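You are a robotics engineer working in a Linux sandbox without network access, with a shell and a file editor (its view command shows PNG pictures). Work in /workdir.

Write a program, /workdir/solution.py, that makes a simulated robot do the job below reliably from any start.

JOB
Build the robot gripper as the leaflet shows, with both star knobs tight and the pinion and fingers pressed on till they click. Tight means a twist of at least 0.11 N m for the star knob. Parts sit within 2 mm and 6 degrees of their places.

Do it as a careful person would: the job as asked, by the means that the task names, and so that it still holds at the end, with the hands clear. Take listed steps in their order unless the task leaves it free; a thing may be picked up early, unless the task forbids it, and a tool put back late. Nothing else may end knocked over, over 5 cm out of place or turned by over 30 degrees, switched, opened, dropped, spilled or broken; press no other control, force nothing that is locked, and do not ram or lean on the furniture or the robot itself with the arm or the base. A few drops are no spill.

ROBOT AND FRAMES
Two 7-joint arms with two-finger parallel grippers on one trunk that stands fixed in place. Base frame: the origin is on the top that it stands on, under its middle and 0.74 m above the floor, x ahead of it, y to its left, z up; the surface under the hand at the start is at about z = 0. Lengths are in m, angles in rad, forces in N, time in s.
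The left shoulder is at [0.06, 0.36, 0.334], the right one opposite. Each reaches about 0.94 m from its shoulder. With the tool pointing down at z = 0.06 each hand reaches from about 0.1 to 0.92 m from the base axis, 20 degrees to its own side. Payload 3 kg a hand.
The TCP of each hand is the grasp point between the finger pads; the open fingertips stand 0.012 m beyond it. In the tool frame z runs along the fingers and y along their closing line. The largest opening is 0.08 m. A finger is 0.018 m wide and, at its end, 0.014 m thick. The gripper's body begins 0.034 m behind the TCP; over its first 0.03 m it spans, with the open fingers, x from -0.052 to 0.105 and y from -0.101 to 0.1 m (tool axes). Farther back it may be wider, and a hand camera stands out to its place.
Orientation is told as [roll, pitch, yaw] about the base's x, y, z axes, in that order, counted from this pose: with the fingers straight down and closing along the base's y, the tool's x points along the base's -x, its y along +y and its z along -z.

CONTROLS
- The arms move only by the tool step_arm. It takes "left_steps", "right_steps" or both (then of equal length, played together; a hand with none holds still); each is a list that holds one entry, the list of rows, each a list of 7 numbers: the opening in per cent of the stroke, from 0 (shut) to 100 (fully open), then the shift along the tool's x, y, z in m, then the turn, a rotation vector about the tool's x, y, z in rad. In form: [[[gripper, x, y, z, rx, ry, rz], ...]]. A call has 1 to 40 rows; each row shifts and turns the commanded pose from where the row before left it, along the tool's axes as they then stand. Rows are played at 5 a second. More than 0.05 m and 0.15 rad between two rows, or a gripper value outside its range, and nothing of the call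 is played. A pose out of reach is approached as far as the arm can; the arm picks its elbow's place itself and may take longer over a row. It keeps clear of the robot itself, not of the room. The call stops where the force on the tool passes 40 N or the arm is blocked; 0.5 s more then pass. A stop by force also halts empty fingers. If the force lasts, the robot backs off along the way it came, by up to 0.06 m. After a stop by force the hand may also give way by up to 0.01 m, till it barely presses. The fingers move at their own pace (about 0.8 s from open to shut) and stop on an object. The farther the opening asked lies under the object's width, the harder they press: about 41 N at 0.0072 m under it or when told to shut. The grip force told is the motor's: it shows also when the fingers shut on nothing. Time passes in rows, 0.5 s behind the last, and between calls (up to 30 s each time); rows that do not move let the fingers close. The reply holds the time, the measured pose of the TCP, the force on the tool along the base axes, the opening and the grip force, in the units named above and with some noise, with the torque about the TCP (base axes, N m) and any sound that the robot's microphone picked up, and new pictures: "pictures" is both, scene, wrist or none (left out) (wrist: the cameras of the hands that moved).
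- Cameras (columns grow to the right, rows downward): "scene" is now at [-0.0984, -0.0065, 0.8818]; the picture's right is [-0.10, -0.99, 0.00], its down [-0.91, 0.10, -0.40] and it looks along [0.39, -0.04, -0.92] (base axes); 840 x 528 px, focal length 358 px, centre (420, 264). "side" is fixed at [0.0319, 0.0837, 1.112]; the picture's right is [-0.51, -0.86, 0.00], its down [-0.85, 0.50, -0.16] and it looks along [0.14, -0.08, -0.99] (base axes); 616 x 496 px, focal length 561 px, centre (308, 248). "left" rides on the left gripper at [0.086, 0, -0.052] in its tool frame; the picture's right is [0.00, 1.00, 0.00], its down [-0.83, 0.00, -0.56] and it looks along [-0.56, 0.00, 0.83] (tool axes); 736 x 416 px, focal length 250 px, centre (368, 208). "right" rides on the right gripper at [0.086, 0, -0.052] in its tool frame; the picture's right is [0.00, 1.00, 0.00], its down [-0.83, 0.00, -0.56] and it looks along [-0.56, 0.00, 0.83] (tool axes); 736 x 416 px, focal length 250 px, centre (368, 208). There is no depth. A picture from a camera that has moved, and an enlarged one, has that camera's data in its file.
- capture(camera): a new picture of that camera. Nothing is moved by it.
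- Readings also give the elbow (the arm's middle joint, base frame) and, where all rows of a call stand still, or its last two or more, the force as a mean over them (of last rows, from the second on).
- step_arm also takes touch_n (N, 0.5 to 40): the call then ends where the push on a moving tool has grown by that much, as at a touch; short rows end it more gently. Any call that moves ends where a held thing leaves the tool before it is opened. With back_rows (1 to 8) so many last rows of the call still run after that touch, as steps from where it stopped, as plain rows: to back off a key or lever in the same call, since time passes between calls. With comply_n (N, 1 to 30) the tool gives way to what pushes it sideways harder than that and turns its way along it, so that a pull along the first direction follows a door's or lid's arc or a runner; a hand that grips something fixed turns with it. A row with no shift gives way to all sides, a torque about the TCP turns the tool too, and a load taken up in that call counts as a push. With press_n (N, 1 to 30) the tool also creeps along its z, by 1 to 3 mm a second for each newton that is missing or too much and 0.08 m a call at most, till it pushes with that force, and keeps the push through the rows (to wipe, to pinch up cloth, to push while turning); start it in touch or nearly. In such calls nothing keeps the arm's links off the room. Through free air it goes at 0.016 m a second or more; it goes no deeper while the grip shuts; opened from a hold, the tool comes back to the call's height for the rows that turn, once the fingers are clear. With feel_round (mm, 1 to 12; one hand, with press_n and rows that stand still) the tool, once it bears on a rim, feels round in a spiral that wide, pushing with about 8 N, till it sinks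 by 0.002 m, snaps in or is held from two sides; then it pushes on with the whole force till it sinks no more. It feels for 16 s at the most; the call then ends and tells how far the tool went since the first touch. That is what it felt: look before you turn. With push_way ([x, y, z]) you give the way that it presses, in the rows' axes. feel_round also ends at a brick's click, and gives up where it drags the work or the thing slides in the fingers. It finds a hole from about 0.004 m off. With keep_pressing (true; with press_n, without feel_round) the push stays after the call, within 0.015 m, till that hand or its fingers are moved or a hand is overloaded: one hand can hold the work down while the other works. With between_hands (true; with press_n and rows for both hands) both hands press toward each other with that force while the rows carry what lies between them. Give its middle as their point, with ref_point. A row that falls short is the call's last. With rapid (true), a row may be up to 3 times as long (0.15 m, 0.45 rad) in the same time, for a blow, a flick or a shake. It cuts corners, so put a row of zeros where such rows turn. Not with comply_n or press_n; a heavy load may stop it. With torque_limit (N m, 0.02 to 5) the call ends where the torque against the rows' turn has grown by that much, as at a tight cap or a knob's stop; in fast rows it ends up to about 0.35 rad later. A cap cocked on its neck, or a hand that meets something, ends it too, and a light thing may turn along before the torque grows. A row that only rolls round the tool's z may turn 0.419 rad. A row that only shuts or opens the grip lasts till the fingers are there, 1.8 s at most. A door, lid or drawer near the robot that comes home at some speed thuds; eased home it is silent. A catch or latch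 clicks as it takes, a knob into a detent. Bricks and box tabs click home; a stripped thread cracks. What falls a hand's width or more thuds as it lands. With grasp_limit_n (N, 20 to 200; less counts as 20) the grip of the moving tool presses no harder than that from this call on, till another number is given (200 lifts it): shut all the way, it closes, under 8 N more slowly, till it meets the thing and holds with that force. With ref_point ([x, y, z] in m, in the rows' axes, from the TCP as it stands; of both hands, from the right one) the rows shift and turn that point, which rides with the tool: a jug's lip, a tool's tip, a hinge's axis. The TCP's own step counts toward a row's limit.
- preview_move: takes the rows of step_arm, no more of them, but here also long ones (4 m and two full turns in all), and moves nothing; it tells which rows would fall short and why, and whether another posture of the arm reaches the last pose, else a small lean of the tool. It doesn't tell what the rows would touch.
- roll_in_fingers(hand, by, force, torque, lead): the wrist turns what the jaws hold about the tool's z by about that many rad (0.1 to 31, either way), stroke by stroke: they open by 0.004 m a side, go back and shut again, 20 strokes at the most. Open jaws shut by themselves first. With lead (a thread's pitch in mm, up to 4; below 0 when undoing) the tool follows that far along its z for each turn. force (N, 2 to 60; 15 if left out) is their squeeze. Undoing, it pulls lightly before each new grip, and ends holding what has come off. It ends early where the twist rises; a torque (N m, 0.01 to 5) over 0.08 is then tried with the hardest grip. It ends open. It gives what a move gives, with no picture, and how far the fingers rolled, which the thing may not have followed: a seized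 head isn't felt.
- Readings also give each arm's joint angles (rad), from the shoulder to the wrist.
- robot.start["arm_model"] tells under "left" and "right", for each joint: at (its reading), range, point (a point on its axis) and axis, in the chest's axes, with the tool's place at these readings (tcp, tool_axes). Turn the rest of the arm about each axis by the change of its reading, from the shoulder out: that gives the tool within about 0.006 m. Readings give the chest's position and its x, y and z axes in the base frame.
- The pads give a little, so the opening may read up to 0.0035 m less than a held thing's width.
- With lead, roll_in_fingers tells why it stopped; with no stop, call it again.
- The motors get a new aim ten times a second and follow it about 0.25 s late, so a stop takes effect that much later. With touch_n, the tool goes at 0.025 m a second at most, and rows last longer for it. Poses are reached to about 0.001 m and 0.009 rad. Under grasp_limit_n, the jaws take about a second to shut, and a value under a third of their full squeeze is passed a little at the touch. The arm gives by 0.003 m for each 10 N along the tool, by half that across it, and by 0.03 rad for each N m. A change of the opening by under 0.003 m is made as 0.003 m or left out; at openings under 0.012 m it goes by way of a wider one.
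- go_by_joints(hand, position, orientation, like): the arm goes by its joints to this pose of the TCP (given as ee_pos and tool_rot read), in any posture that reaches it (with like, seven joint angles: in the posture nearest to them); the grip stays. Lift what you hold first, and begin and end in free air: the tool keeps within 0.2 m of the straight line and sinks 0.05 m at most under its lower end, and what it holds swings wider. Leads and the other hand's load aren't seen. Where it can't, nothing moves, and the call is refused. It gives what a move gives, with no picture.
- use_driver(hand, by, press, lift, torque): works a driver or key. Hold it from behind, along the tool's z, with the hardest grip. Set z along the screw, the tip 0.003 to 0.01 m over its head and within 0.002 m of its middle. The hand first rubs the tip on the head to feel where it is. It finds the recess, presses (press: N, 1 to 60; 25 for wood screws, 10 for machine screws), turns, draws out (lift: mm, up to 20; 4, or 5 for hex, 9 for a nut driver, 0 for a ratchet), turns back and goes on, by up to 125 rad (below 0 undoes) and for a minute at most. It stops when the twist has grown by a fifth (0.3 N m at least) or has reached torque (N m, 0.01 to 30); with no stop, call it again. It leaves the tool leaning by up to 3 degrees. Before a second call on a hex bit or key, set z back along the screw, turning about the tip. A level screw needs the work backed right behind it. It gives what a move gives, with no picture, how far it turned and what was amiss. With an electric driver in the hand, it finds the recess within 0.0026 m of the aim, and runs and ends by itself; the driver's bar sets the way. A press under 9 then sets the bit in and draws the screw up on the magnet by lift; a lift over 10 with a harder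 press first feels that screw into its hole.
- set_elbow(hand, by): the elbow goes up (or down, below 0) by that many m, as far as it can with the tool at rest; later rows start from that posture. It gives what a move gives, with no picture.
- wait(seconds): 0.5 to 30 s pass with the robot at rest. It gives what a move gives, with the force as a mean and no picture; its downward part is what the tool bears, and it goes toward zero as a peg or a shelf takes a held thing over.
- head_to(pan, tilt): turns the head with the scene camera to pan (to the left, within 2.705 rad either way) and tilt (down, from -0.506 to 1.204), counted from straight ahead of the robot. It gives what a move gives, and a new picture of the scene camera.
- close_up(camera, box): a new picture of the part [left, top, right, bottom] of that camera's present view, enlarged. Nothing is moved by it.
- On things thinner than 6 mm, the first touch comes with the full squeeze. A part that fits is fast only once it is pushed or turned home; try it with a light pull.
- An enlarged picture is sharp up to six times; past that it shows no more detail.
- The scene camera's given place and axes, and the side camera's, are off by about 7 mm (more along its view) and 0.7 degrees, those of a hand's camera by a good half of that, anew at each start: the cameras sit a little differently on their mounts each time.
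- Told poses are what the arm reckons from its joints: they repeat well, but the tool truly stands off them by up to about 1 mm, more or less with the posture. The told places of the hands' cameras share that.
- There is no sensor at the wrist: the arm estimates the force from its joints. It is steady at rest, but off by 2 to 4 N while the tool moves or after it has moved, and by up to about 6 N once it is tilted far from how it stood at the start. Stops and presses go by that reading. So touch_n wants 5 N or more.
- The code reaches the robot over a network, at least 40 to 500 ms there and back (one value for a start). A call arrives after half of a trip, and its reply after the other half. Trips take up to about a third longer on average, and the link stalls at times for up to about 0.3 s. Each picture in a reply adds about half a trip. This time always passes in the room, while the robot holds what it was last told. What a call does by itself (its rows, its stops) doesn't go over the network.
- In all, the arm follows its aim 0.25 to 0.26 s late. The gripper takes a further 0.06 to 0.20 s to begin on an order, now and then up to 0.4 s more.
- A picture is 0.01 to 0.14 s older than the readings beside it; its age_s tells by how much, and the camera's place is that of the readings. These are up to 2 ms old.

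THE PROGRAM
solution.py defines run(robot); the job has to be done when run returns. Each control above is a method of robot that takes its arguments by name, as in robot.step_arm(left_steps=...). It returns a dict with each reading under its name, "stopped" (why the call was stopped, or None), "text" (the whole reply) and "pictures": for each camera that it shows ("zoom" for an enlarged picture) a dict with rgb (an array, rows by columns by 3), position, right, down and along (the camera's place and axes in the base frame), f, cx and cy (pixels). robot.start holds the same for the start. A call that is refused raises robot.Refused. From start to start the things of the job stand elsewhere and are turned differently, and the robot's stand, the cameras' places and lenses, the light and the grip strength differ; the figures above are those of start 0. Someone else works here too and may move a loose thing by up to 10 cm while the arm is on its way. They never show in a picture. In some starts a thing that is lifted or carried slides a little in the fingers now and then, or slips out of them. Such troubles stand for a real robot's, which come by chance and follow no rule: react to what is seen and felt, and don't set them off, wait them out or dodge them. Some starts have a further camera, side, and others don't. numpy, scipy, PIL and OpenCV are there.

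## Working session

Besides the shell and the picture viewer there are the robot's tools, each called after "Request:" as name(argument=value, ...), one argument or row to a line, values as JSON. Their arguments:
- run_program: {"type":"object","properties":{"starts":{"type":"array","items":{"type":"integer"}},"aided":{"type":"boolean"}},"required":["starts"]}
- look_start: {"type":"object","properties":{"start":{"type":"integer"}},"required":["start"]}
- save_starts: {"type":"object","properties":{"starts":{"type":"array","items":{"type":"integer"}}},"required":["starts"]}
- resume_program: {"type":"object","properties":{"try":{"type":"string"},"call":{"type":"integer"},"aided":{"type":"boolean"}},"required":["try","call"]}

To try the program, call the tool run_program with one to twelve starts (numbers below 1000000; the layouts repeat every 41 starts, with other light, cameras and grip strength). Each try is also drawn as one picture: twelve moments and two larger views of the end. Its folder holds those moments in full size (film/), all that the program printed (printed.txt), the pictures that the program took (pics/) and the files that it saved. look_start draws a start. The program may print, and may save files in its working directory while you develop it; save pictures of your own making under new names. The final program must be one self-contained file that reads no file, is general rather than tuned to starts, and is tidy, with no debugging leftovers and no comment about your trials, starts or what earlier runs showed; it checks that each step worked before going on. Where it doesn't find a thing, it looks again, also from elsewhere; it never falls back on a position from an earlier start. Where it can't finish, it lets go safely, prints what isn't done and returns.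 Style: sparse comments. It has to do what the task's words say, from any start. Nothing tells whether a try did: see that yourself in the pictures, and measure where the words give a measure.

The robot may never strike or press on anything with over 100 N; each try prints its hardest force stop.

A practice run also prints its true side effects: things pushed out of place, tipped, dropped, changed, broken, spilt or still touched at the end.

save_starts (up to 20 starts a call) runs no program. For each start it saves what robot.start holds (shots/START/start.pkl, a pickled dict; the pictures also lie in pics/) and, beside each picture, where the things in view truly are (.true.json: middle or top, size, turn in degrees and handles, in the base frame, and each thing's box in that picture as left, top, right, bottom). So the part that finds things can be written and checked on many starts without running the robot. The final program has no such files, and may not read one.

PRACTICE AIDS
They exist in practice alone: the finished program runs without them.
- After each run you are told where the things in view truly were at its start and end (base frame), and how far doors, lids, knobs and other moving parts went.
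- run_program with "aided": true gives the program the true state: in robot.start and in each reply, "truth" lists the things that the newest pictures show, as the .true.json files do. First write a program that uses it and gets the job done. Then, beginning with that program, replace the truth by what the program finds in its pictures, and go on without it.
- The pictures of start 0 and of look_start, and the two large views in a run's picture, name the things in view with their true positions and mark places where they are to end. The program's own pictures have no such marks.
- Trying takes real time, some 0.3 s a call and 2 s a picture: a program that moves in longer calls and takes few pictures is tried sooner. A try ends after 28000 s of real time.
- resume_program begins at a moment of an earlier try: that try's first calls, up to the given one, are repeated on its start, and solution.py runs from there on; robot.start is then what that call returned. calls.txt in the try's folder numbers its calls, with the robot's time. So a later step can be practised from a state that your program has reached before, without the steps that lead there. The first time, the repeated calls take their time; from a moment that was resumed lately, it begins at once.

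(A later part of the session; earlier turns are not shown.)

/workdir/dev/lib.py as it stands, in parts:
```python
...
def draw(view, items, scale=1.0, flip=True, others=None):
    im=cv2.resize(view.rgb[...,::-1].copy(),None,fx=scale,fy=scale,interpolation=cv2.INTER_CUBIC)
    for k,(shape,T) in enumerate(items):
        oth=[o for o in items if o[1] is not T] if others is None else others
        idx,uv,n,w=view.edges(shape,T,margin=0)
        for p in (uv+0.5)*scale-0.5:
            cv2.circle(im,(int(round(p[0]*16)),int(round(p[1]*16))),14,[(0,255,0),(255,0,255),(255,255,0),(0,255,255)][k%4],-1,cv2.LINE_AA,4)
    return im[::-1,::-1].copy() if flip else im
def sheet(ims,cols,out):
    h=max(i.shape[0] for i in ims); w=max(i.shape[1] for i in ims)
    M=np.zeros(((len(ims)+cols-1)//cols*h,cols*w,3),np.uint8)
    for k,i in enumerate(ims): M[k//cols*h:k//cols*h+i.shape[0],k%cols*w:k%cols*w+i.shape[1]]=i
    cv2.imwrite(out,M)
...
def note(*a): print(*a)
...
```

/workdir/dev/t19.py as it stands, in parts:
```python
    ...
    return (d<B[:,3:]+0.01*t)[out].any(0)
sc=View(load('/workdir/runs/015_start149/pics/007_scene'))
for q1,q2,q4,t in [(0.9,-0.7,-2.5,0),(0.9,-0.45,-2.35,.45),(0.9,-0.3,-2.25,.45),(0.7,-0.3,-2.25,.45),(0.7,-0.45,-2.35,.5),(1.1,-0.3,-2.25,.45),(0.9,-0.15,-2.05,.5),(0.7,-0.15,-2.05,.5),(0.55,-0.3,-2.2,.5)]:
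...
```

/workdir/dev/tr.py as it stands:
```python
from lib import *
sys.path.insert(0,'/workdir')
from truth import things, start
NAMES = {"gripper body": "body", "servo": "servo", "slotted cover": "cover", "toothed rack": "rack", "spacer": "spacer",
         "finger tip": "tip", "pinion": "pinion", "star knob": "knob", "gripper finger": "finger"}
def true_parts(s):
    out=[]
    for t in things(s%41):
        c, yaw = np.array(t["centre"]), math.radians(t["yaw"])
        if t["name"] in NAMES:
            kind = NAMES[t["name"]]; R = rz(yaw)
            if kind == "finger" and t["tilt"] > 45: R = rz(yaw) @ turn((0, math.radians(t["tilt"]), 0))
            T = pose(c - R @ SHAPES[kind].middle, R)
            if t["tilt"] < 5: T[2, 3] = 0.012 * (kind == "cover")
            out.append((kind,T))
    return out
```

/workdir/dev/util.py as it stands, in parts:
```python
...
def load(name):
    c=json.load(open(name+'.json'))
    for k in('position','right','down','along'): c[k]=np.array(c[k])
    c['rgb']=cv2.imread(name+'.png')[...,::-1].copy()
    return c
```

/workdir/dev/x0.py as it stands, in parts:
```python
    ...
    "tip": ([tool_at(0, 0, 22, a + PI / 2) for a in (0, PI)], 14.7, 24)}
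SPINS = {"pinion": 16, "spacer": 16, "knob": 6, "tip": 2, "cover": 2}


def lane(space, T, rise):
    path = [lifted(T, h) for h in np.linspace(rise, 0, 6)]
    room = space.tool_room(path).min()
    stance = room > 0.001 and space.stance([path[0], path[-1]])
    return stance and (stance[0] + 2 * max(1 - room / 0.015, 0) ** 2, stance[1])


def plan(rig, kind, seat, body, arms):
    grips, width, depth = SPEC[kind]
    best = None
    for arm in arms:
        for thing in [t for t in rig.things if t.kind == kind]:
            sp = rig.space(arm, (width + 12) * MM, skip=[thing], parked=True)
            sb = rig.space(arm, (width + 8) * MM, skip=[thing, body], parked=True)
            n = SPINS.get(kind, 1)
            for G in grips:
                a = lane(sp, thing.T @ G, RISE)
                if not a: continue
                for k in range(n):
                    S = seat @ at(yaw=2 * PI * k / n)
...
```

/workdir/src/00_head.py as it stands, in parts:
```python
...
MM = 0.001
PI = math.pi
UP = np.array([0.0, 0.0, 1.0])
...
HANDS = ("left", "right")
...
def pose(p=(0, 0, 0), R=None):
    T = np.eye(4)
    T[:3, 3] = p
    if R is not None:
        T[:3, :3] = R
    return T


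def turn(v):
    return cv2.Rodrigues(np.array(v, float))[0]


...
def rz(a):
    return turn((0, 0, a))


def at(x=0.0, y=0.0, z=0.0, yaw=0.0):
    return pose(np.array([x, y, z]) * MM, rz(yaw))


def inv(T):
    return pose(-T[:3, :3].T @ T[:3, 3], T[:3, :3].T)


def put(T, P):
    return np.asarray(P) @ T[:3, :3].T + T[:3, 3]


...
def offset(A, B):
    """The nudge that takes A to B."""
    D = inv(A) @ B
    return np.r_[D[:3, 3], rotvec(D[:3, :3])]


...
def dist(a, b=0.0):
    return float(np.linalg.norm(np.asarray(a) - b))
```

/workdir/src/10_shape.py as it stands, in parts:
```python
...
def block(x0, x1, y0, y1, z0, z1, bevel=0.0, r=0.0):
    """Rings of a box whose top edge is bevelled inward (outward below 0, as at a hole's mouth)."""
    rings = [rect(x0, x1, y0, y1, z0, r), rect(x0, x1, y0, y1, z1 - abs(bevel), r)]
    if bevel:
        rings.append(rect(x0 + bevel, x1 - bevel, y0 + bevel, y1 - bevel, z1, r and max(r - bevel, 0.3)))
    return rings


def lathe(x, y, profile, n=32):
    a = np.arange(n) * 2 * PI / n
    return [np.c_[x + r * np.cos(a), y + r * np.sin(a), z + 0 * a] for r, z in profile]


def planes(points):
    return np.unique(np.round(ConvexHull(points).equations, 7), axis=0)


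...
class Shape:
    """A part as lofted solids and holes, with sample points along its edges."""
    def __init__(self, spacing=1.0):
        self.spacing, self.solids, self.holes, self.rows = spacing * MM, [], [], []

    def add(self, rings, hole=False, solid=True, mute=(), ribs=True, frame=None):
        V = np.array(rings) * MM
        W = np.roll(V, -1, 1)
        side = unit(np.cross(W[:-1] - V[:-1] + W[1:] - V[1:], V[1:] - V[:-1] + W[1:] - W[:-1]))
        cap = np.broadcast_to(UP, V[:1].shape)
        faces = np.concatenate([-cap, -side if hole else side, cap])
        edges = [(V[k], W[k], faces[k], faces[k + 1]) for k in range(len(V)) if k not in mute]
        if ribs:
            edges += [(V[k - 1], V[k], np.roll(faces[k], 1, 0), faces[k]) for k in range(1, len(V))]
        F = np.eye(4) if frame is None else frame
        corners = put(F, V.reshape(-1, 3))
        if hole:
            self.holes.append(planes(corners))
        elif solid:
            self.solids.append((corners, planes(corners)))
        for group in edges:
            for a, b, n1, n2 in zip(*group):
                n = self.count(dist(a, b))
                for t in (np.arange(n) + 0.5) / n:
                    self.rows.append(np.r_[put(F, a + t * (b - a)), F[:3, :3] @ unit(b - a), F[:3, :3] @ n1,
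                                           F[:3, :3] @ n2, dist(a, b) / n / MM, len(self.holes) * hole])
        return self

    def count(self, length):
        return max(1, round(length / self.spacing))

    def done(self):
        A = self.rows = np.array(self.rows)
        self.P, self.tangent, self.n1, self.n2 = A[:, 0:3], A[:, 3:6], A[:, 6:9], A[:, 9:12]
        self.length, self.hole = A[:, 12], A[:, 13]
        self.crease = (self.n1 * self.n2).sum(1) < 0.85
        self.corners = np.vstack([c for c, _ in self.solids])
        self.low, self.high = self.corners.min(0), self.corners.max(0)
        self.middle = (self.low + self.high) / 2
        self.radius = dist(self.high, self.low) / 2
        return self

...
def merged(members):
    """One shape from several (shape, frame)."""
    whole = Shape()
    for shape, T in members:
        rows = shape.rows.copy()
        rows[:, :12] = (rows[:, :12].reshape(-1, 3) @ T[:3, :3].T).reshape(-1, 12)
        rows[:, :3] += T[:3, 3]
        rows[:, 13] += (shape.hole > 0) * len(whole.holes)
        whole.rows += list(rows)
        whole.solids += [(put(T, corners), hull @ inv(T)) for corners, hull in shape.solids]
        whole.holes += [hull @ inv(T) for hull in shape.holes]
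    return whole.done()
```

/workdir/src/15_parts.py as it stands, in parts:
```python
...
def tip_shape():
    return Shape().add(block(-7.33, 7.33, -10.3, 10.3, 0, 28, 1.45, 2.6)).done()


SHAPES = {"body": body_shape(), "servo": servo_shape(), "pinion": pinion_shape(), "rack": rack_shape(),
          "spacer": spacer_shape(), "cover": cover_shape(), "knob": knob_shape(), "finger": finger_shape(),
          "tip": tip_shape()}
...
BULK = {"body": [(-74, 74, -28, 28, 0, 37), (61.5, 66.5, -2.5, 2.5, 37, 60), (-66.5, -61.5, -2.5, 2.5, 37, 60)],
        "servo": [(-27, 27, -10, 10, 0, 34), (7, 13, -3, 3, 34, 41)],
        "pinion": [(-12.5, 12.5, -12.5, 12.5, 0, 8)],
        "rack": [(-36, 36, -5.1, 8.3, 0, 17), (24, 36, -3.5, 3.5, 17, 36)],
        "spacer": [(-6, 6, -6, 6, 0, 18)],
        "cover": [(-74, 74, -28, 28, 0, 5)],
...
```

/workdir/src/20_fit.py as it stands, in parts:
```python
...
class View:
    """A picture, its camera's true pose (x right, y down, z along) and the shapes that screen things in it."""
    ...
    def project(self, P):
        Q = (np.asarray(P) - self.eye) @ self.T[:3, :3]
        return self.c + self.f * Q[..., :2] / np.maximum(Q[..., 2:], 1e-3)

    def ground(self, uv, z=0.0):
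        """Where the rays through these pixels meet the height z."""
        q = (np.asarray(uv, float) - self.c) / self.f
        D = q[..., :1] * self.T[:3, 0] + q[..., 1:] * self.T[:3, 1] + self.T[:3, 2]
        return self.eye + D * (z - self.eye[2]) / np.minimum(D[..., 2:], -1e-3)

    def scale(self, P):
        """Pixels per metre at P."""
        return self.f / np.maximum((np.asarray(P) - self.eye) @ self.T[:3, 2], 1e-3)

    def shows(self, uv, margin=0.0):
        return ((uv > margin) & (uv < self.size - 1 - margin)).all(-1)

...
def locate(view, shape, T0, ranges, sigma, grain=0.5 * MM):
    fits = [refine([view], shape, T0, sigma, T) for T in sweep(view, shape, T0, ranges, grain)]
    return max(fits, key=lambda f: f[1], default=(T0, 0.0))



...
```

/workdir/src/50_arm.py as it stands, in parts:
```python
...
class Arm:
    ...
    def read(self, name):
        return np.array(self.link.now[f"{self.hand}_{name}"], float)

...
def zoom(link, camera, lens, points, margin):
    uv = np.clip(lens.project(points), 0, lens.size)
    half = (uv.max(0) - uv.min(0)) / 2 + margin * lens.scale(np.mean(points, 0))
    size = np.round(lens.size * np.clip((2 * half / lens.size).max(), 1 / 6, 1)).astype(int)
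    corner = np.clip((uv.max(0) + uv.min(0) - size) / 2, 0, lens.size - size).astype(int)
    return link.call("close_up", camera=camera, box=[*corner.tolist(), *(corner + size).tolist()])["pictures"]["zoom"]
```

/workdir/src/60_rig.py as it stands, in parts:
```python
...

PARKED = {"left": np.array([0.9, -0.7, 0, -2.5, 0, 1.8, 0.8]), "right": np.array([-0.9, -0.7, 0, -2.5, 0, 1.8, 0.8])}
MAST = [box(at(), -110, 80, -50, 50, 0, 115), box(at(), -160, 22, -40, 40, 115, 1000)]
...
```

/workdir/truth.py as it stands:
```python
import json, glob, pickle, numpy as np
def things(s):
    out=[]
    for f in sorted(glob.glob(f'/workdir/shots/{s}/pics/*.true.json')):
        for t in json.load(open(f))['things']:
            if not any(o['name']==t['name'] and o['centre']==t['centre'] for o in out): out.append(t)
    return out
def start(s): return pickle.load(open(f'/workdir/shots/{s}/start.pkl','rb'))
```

```bash
cd /workdir; python - <<'E'
import re
p='src/10_shape.py'; s=open(p).read()
s=s.replace("self.spacing, self.solids, self.holes, self.rows = spacing * MM, [], [], []","self.spacing, self.lumps, self.solids, self.holes, self.rows = spacing * MM, [], [], [], []")
s=s.replace("""        if hole:
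            self.holes.append(planes(corners))
        elif solid:
            self.solids.append((corners, planes(corners)))
""","""        if hole:
            self.holes.append(planes(corners))
        else:
            self.lumps.append(corners)
            self.solids += [(corners, planes(corners))] * solid
""")
s=s.replace("""                n = self.count(dist(a, b))
""","""                n = max(1, round(dist(a, b) / self.spacing))
""")
s=s.replace("""    def count(self, length):
        return max(1, round(length / self.spacing))

""","")
s=s.replace("self.corners = np.vstack([c for c, _ in self.solids])","self.corners = np.vstack(self.lumps)")
s=s.replace("""        whole.rows += list(rows)
""","""        whole.rows += list(rows)
        whole.lumps += [put(T, corners) for corners in shape.lumps]
""")
open(p,'w').write(s)
p='src/15_parts.py'; s=open(p).read()
s=s.replace("""    return Shape().add(block(-7.33, 7.33, -10.3, 10.3, 0, 28, 1.45, 2.6)).done()""","""    s = Shape().add(block(-7.33, 7.33, -10.3, 10.3, 0, 28, 1.45, 2.6))
    return s.add(block(-4.2, 4.2, -7.2, 7.2, -24, 0, -1.0), hole=True, frame=pose(R=turn((0, PI, 0)))).done()""")
s+='''SPINS = {"pinion": 16, "spacer": 16, "knob": 6, "tip": 2, "cover": 2}
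X, Y, Z = np.eye(3)
SIDES = {"servo": (Y, -Y, X, -X, -Z), "pinion": (X, -Z), "rack": (Y, -Y, -Z), "spacer": (X,), "knob": (X - Z / 3, -Z),
         "finger": (X, -X, Y, -Y), "tip": (X, Y, -Z)}


def rests(kind):
    """The poses in which a part can lie on the table, upright first."""
    shape, bulk = SHAPES[kind], np.array(BULK[kind]).reshape(-1, 3, 2) * MM
    centre = np.average(bulk.mean(2), 0, np.diff(bulk).prod((1, 2)))
    hull = planes(shape.corners)
    feet = centre - (hull[:, :3] @ centre + hull[:, 3])[:, None] * hull[:, :3]
    stable = hull[(feet @ hull[:, :3].T + hull[:, 3]).max(1) < 1e-6]
    found = [at(z=12), at()] if kind == "cover" else [at()]
    for side in SIDES.get(kind, ()):
        *down, height = stable[(stable[:, :3] @ side).argmin()]
        found.append(pose(-height * UP, Rotation.align_vectors([-UP], [down])[0].as_matrix()))
    return found


RESTS = {kind: rests(kind) for kind in SHAPES}
'''
open(p,'w').write(s)
p='src/60_rig.py'; s=open(p).read()
s=s.replace('PARKED = {"left": np.array([0.9, -0.7, 0, -2.5, 0, 1.8, 0.8]), "right": np.array([-0.9, -0.7, 0, -2.5, 0, 1.8, 0.8])}','PARKED = {hand: np.array([q1, -0.45, 0, -2.35, 0, 1.4, 0.8]) for hand, q1 in zip(HANDS, (0.7, -0.7))}')
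open(p,'w').write(s)
E
cat > src/25_find.py <<'E'


# ---------------------------------------------------------------- finding things by colour and outline

PAINT = {"body": "grey", "servo": "grey", "pinion": "yellow", "rack": "blue", "spacer": "grey", "cover": "green",
         "knob": "grey", "finger": "orange", "tip": "red"}


def tints(view):
    L = np.log(cv2.GaussianBlur(view.rgb.astype(np.float32), (0, 0), 1.0) + 6)
    return np.dstack([L[..., 0] - L[..., 1], L[..., 2] - L[..., 1], L.mean(2)])


def table_tone(view):
    """The tint of the table between the arms."""
    P = np.array(list(itertools.product(np.linspace(0.15, 0.35, 30), np.linspace(-0.2, 0.2, 30), [0])))
    return np.median(sample(tints(view), view.project(P)), 0)


def sample(image, uv):
    h, w = image.shape[:2]
    return image[np.clip(uv[..., 1] + 0.5, 0, h - 1).astype(int), np.clip(uv[..., 0] + 0.5, 0, w - 1).astype(int)]


def colours(view, tone):
    """Masks of the colours in a picture, judged against the table."""
    F = tints(view)
    some = F[::4, ::4].reshape(-1, 3)
    for radius in (0.08, 0.05, 0.04):
        near = some[np.linalg.norm(some[:, :2] - tone[:2], axis=1) < radius]
        tone = np.median(near, 0) if len(near) > 500 else tone
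    u, v, light = np.moveaxis(F - tone, 2, 0)
    wood = (np.hypot(u - 0.01, v + 0.01) < 0.075) & (light > -1.0)
    return {"wood": wood, "dark": light < -0.7, "card": ~wood & (v < -0.04) & (v > -0.4) & (u > 0.04) & (u < 0.26),
            "grey": (v > 0.09) & (u > -0.45) & (u < 0.6 * v - 0.06) | (light < -1.2) & (np.abs(u) < 0.3),
            "yellow": (v < -0.55) & (u < 0.25) & (u > -0.2), "orange": (v < -0.4) & (u > 0.25),
            "red": (u > 0.65) & (v > -0.25), "green": (u < -0.5) & (v < 0.15), "blue": (u < -0.45) & (v > 0.5)}


def disc(radius):
    return cv2.getStructuringElement(cv2.MORPH_ELLIPSE, (2 * round(radius) + 1,) * 2)


def silhouette(view, shape, T, size, corner=0, k=1.0):
    mask = np.zeros(size, np.uint8)
    for lump in shape.lumps:
        uv = np.clip((view.project(put(T, lump)) - corner + 0.5) * k - 0.5, -4000, 4000)
        cv2.fillConvexPoly(mask, cv2.convexHull(np.round(uv * 16).astype(np.int32)), 1, cv2.LINE_8, 4)
    return mask


def islands(view, mask, wood, least, most, shore=0.4):
    """The patches of the mask that lie on the table and whose area is in that range, with their places."""
    px = float(view.scale(view.ground(view.size / 2)))
    mask = cv2.morphologyEx(mask.astype(np.uint8), cv2.MORPH_CLOSE, disc(min(1.5 * MM * px, 10)))
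    _, labels, stats, middles = cv2.connectedComponentsWithStats(mask)
    for n, (area, middle) in enumerate(zip(stats[1:, 4], middles[1:]), 1):
        P = view.ground(middle, 0.01)
        px = float(view.scale(P))
        if least < area / px ** 2 < most and -0.08 < P[0] < 0.72 and dist(P, view.eye) < 1.3:
            patch = (labels == n).astype(np.uint8)
            inner, outer = (cv2.dilate(patch, np.ones((2 * round(r * px) + 1,) * 2)) for r in (0.004, 0.009))
            if wood[outer > inner].sum() > shore * (outer > inner).sum():
                yield patch, P


def guesses(view, patch, P, shape, ways, spins):
    """(overlap, index of the resting way, pose) for the poses whose outline best covers the patch."""
    px = float(view.scale(P))
    k = min(1.0, 24 / (shape.radius * px))
    pad = round(2.6 * shape.radius * px)
    x, y, w, h = cv2.boundingRect(patch)
    field = cv2.resize(np.pad(patch[y:y + h, x:x + w], pad).astype(np.float32), None, fx=k, fy=k,
                       interpolation=cv2.INTER_AREA)
    found = []
    for n, rest in enumerate(ways):
        period = 2 * PI / (spins if abs(rest[2, 2]) > 0.999 else 1)
        for yaw in np.arange(0, period - 0.01, PI / 12):
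            T = pose(R=rz(yaw)) @ rest
            middle = put(T, shape.middle)
            T[:3, 3] += view.ground(view.project(P), middle[2]) - middle
            corner = view.project(P) - pad / 2
            stamp = silhouette(view, shape, T, (round(pad * k),) * 2, corner, k).astype(np.float32)
            _, common, _, place = cv2.minMaxLoc(cv2.GaussianBlur(cv2.matchTemplate(field, stamp, cv2.TM_CCORR), (3, 3), 0))
            shift = np.array(place) / k + [x - pad, y - pad] - corner
            T[:3, 3] += view.ground(view.project(P) + shift, middle[2]) - put(T, shape.middle)
            found.append((common / (field.sum() + stamp.sum() - common), n, T))
    return sorted(found, key=lambda g: -g[0])


def slide(view, shape, T, reach, spin, sink=0.0003):
    """Fits a thing that lies on the table."""
    frame = pose(put(T, shape.middle))
    L = inv(frame) @ T
    grain = max(0.5 * MM, reach / 12)
    found, quality = locate(view, merged([(shape, L)]), frame, (reach, reach, 0, 0, 0, spin),
                            (0.01, 0.01, sink, 0, 0, 2 * spin), grain)
    return found @ L, quality


def spot(view, masks, kind, shape=None, near=None):
    """(merit, pose) for each part of that kind in the picture, the best first."""
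    mask = masks[PAINT[kind]] if shape is None else ~masks["wood"]
    shape = shape or SHAPES[kind]
    sizes = np.sort(shape.high - shape.low)
    shiny = kind == "spacer"
    found = []
    for patch, P in islands(view, mask, masks["wood"], sizes[0] * sizes[1] * (0.08 if shiny else 0.4),
                            sizes[1] * sizes[2] * (1.5 if shiny else 4.5)):
        dark = masks["dark"][patch > 0].mean() > 0.45
        if near is not None and dist(P[:2], near[:2]) > 0.15:
            continue
        if kind in ("servo", "knob", "spacer") and dark == shiny:
            continue
        tried, fits = [], []
        for overlap, n, T in guesses(view, patch, P, shape, RESTS[kind], 48 if shiny else SPINS.get(kind, 1)):
            if not shiny and (overlap < 0.38 or len(tried) == 8 or tried and overlap < tried[0][0] - 0.13):
                break
            angles = [dist(offset(T, S)[3:]) for _, m, S in tried if m == n]
            if any(a < 0.3 or shiny and a > PI - 0.3 for a in angles):
                continue
            tried.append((overlap, n, T))
            spin = 0 if shiny and n == 0 else 0.3 if shiny else min(0.2, 1.2 * PI / SPINS.get(kind, 1))
            T, quality = slide(view, shape, T, 0.007 if shiny else 0.002 + shape.radius / 20, spin)
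            fits.append((quality * (1 if shiny else min(1, overlap / 0.8)) * (1 if n else 1.1), T))
            note("      guess", kind, np.round(P[:2], 3), n, round(float(overlap), 2), round(quality, 2)) if VERBOSE else None  #DEV
        found += sorted(fits, key=lambda f: -f[0])[:1]
    return sorted(found, key=lambda f: -f[0])


def pairs(a, b, across, n):
    """Points on both sides of the line from a to b."""
    return np.stack([np.linspace(a, b, n) + s * np.array(across) for s in (-1, 1)], 1)


def leaflet_marks(d):
    lines = [pairs((0, -200, 0), (0, 200, 0), (-d, 0, 0), 40)]
    lines += [pairs((4, s * 210, 11), (30, s * 210, 82), (0, s * d, 0), 5) for s in (1, -1)]
    face = pairs((8, -200, 22), (8, 200, 22), (0, 0, 0), 20)
    return [(np.vstack(lines), "grey", "wood", 1.0), (face, "wood", "wood", -1.0)]


def carton_marks(d):
    ring = np.stack([lathe(27, 0, [(54.5 + s * d, 140)], 24)[0] for s in (-1, 1)], 1)
    foot = [pairs((-95, s * 105, 0), (95, s * 105, 0), (0, s * d, 0), 10) for s in (1, -1)]
    foot += [pairs((-105, -95, 0), (-105, 95, 0), (-d, 0, 0), 10)]
    return [(ring, "orange", "card", 1.0), (np.vstack(foot), "card", "wood", 0.5)]


def probe(view, masks, marks, middle, reach, step):
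    """The best (score, place and heading) within reach for a thing with colour changes at these marks."""
    axes = [c + np.linspace(-r, r, 2 * math.ceil(r / s) + 1) for c, r, s in zip(middle, reach, step)]
    places = np.array(list(itertools.product(axes[0], axes[1], [0])), np.float32)
    scores = np.zeros((len(axes[2]), len(places)))
    for score, yaw in zip(scores, axes[2]):
        for points, inner, outer, weight in marks:
            uv = view.project(places[:, None, None] + points * MM @ rz(yaw).T)
            hit = sample(masks[inner], uv[:, :, 0]) & sample(masks[outer], uv[:, :, 1]) & view.shows(uv).all(2)
            score += weight * hit.mean(1)
    grid = np.array([(*p[:2], yaw) for yaw in axes[2] for p in places])
    best = grid[scores.ravel() > scores.max() - 0.012]
    return scores.max(), np.median(best, 0)
E
cat >> dev/lib.py <<'E'
VERBOSE=False
E
echo "VERBOSE = False" >> dev/hooks.py
cd dev; cat > t20.py <<'E'
from tr import *
import time
for k,r in RESTS.items(): print(k,[ (np.round(T[2,:3],2).tolist(),round(T[2,3]*1000,1)) for T in r])
for s in (125,149,130):
    d=f'/workdir/runs/015_start{s}/pics/'
    v=View(load(d+'007_scene')); tone=table_tone(v); truth=true_parts(s)
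    for f in sorted(glob.glob(d+'*zoom.png')):
        v=View(load(f[:-4])); m=colours(v,tone); t0=time.time(); out=[]
        for kind in SHAPES:
            for q,T in spot(v,m,kind):
                P=put(T,SHAPES[kind].middle)
                e=min([(dist(P,put(S,SHAPES[k].middle)),dist(offset(S,T)[3:])) for k,S in truth if k==kind])
                out.append(f"{kind}{'' if e[0]<0.03 else '??'+str(P[:2].round(2))} {q:.2f} up{T[2,2]:.1f} a{e[1]:.2f}")
        print(s,f[-12:-9],round(time.time()-t0,1),out)
E
python t20.py
```

```text
body [([0.0, 0.0, 1.0], np.float64(0.0))]
servo [([0.0, 0.0, 1.0], np.float64(0.0)), ([0.0, 1.0, 0.0], np.float64(10.1)), ([-0.0, -1.0, 0.0], np.float64(10.1)), ([0.96, 0.0, 0.27], np.float64(19.1)), ([-0.96, 0.0, 0.27], np.float64(19.1)), ([0.27, 0.0, -0.96], np.float64(37.2))]
pinion [([0.0, 0.0, 1.0], np.float64(0.0)), ([1.0, 0.0, 0.0], np.float64(13.3)), ([-0.0, 0.0, -1.0], np.float64(8.0))]
rack [([0.0, 0.0, 1.0], np.float64(0.0)), ([0.0, 1.0, 0.0], np.float64(5.1)), ([-0.0, -1.0, 0.0], np.float64(8.2)), ([0.29, 0.0, -0.96], np.float64(26.7))]
spacer [([0.0, 0.0, 1.0], np.float64(0.0)), ([1.0, 0.07, 0.0], np.float64(6.0))]
cover [([0.0, 0.0, 1.0], np.float64(12.0)), ([0.0, 0.0, 1.0], np.float64(0.0))]
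knob [([0.0, 0.0, 1.0], np.float64(0.0)), ([0.87, 0.5, 0.0], np.float64(9.1)), ([-0.0, 0.0, -1.0], np.float64(13.0))]
finger [([0.0, 0.0, 1.0], np.float64(0.0)), ([0.99, 0.0, -0.11], np.float64(10.2)), ([-0.99, 0.0, -0.11], np.float64(10.2)), ([0.0, 1.0, -0.03], np.float64(8.4)), ([-0.0, -0.9, -0.44], np.float64(30.5))]
tip [([0.0, 0.0, 1.0], np.float64(0.0)), ([1.0, 0.0, 0.0], np.float64(7.3)), ([0.0, 1.0, 0.0], np.float64(10.3)), ([-0.0, 0.0, -1.0], np.float64(28.0))]
125 008 5.7 ['servo??[0.29 0.2 ] 0.25 up1.0 a2.16', 'pinion??[0.23 0.31] 0.26 up0.0 a2.30', 'spacer??[0.31 0.34] 0.52 up0.0 a1.59']
125 009 10.8 ['body??[ 0.06 -0.31] 0.16 up1.0 a3.14', 'body??[ 0.05 -0.01] 0.14 up1.0 a0.88', 'servo??[0.23 0.09] 0.22 up0.3 a1.53', 'pinion 0.75 up1.0 a2.74', 'knob??[0.24 0.09] 0.23 up1.0 a0.43']
125 010 0.0 []
125 011 8.1 ['body??[0.31 0.22] 0.16 up1.0 a0.75', 'body??[0.33 0.52] 0.13 up1.0 a1.68', 'spacer??[0.38 0.45] 0.43 up0.0 a1.59']
125 012 8.8 ['body??[0.57 0.06] 0.18 up1.0 a0.73', 'rack 0.73 up1.0 a0.01', 'spacer 0.71 up1.0 a2.48', 'finger??[0.39 0.07] 0.14 up-0.1 a3.13']
125 013 7.8 ['rack 0.65 up1.0 a0.00', 'rack 0.44 up1.0 a0.01', 'spacer 0.71 up1.0 a2.23', 'tip 0.69 up1.0 a3.09']
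149 008 0.9 ['body 0.76 up1.0 a0.00']
149 009 10.8 ['body??[ 0.06 -0.3 ] 0.14 up1.0 a2.28', 'body??[ 0.04 -0.  ] 0.10 up1.0 a1.72', 'pinion 0.71 up1.0 a0.02', 'rack 0.57 up1.0 a0.00', 'knob 0.76 up1.0 a2.63', 'finger 0.74 up-0.1 a0.01', 'tip 0.70 up1.0 a3.14']
149 010 1.2 ['spacer??[ 0.23 -0.3 ] 0.94 up0.0 a1.72']
149 011 2.1 ['body??[0.3 0.5] 0.06 up1.0 a2.78', 'finger??[0.4  0.47] 0.12 up-0.1 a3.07']
149 012 13.7 ['body??[ 0.57 -0.02] 0.10 up1.0 a3.05', 'servo 0.68 up1.0 a0.00', 'rack 0.54 up1.0 a0.00', 'spacer 0.78 up1.0 a0.09', 'spacer??[ 0.29 -0.27] 0.51 up0.0 a2.46', 'cover??[ 0.42 -0.28] 0.13 up1.0 a3.13', 'finger 0.58 up-0.1 a0.02', 'tip 0.81 up1.0 a0.01', 'tip 0.72 up1.0 a3.14']
149 013 2.4 ['spacer??[ 0.3  -0.28] 0.91 up0.0 a1.81', 'cover 0.62 up1.0 a3.14', 'finger 0.59 up-0.1 a0.01']
130 008 0.0 []
130 009 11.8 ['body 0.57 up1.0 a0.00', 'body??[ 0.07 -0.3 ] 0.13 up1.0 a0.75', 'body??[ 0.05 -0.01] 0.11 up1.0 a2.99', 'servo 0.56 up1.0 a0.01', 'pinion 0.67 up-1.0 a3.14', 'rack 0.59 up1.0 a0.00', 'spacer 0.76 up1.0 a3.09']
130 010 1.7 ['tip 0.20 up1.0 a2.88']
130 011 5.2 ['body??[0.33 0.5 ] 0.07 up1.0 a2.23', 'finger??[0.4  0.37] 0.16 up-0.1 a3.08']
130 012 7.7 ['body??[ 0.57 -0.13] 0.10 up1.0 a1.48', 'rack 0.55 up1.0 a0.01', 'spacer 0.75 up1.0 a0.26', 'knob 0.37 up0.0 a3.11', 'knob 0.31 up0.0 a3.05']
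130 013 3.1 ['cover 0.75 up1.0 a3.14', 'knob 0.34 up0.0 a2.74', 'finger 0.27 up-0.4 a1.60']
```

```bash
cd /workdir/dev; cat > t21.py <<'E'
from tr import *
import tr, lib, cProfile, pstats
lib.VERBOSE=True
d='/workdir/runs/015_start130/pics/'
tone=table_tone(View(load(d+'007_scene')))
v=View(load(d+'012_zoom')); m=colours(v,tone)
pr=cProfile.Profile(); pr.enable()
items=[]
for kind in SHAPES:
    for q,T in spot(v,m,kind): items.append((SHAPES[kind],T))
pr.disable(); pstats.Stats(pr).sort_stats('cumtime').print_stats(14)
cols={'wood':(90,140,170),'grey':(200,200,200),'card':(40,80,140),'yellow':(0,255,255),'orange':(0,140,255),'red':(0,0,255),'green':(0,200,0),'blue':(255,0,0)}
def show(m):
    im=np.zeros(m['wood'].shape+(3,),np.uint8)
    for k,c in cols.items(): im[m[k]]=c
    im[m['dark']]//=2
    return im
v2=View(load('/workdir/runs/015_start149/pics/013_zoom'))
sheet([draw(v,items,flip=False),show(m),v2.rgb[...,::-1],show(colours(v2,table_tone(View(load('/workdir/runs/015_start149/pics/007_scene')))))],2,'/workdir/v/a.png')
E
python t21.py | cut -c1-150
```

```text
      guess body [ 0.573 -0.198] 0 0.51 0.13
      guess body [ 0.573 -0.198] 0 0.51 0.14
      guess body [ 0.573 -0.198] 0 0.39 0.13
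      guess body [ 0.573 -0.198] 0 0.39 0.14
      guess rack [ 0.393 -0.243] 0 0.65 0.61
      guess rack [ 0.393 -0.243] 0 0.65 0.39
      guess rack [ 0.393 -0.243] 3 0.64 0.48
      guess rack [ 0.393 -0.243] 3 0.62 0.46
      guess spacer [ 0.38  -0.003] 0 0.54 0.68
      guess spacer [ 0.38  -0.003] 1 0.51 0.37
      guess spacer [ 0.38  -0.003] 1 0.49 0.36
      guess spacer [ 0.38  -0.003] 1 0.49 0.29
      guess spacer [ 0.38  -0.003] 1 0.47 0.37
      guess spacer [ 0.38  -0.003] 1 0.47 0.25
      guess spacer [ 0.38  -0.003] 1 0.47 0.25
      guess knob [ 0.463 -0.192] 1 0.86 0.31
      guess knob [ 0.463 -0.192] 1 0.84 0.29
      guess knob [ 0.463 -0.192] 1 0.83 0.28
      guess knob [ 0.463 -0.192] 1 0.83 0.29
      guess knob [ 0.463 -0.192] 1 0.81 0.25
      guess knob [ 0.463 -0.192] 1 0.81 0.3
      guess knob [ 0.463 -0.192] 1 0.8 0.3
      guess knob [ 0.463 -0.192] 1 0.8 0.3
      guess knob [ 0.411 -0.333] 1 0.7 0.43
      guess knob [ 0.411 -0.333] 1 0.66 0.41
      guess knob [ 0.411 -0.333] 1 0.63 0.47
      guess knob [ 0.411 -0.333] 1 0.63 0.34
      guess knob [ 0.411 -0.333] 1 0.63 0.29
      guess knob [ 0.411 -0.333] 1 0.61 0.44
      guess knob [ 0.411 -0.333] 1 0.57 0.35
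      guess knob [ 0.411 -0.333] 1 0.57 0.41
         599227 function calls (599165 primitive calls) in 7.147 seconds

   Ordered by: cumulative time
   List reduced from 271 to 14 due to restriction <14>

   ncalls  tottime  percall  cumtime  percall filename:lineno(function)
        9    0.007    0.001    7.147    0.794 /workdir/src/25_find.py:101(spot)
       31    0.001    0.000    6.540    0.211 /workdir/src/25_find.py:91(slide)
       31    0.031    0.001    6.510    0.210 /workdir/src/20_fit.py:143(locate)
       31    0.170    0.005    4.378    0.141 /workdir/src/20_fit.py:117(sweep)
       31    1.218    0.039    4.060    0.131 /workdir/src/20_fit.py:107(edge_maps)
    24156    2.244    0.000    2.244    0.000 {method 'reduce' of 'numpy.ufunc' objects}
       92    0.013    0.000    2.101    0.023 /workdir/src/20_fit.py:93(refine)
      368    0.160    0.000    1.440    0.004 /workdir/src/20_fit.py:51(__init__)
      399    0.042    0.000    0.873    0.002 /workdir/src/20_fit.py:37(edges)
      399    0.065    0.000    0.766    0.002 /workdir/src/10_shape.py:90(outline)
      399    0.121    0.000    0.631    0.002 /workdir/src/10_shape.py:79(hides)
      368    0.092    0.000    0.589    0.002 /workdir/src/20_fit.py:80(solve)
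        9    0.023    0.003    0.495    0.055 /workdir/src/25_find.py:67(guesses)
```

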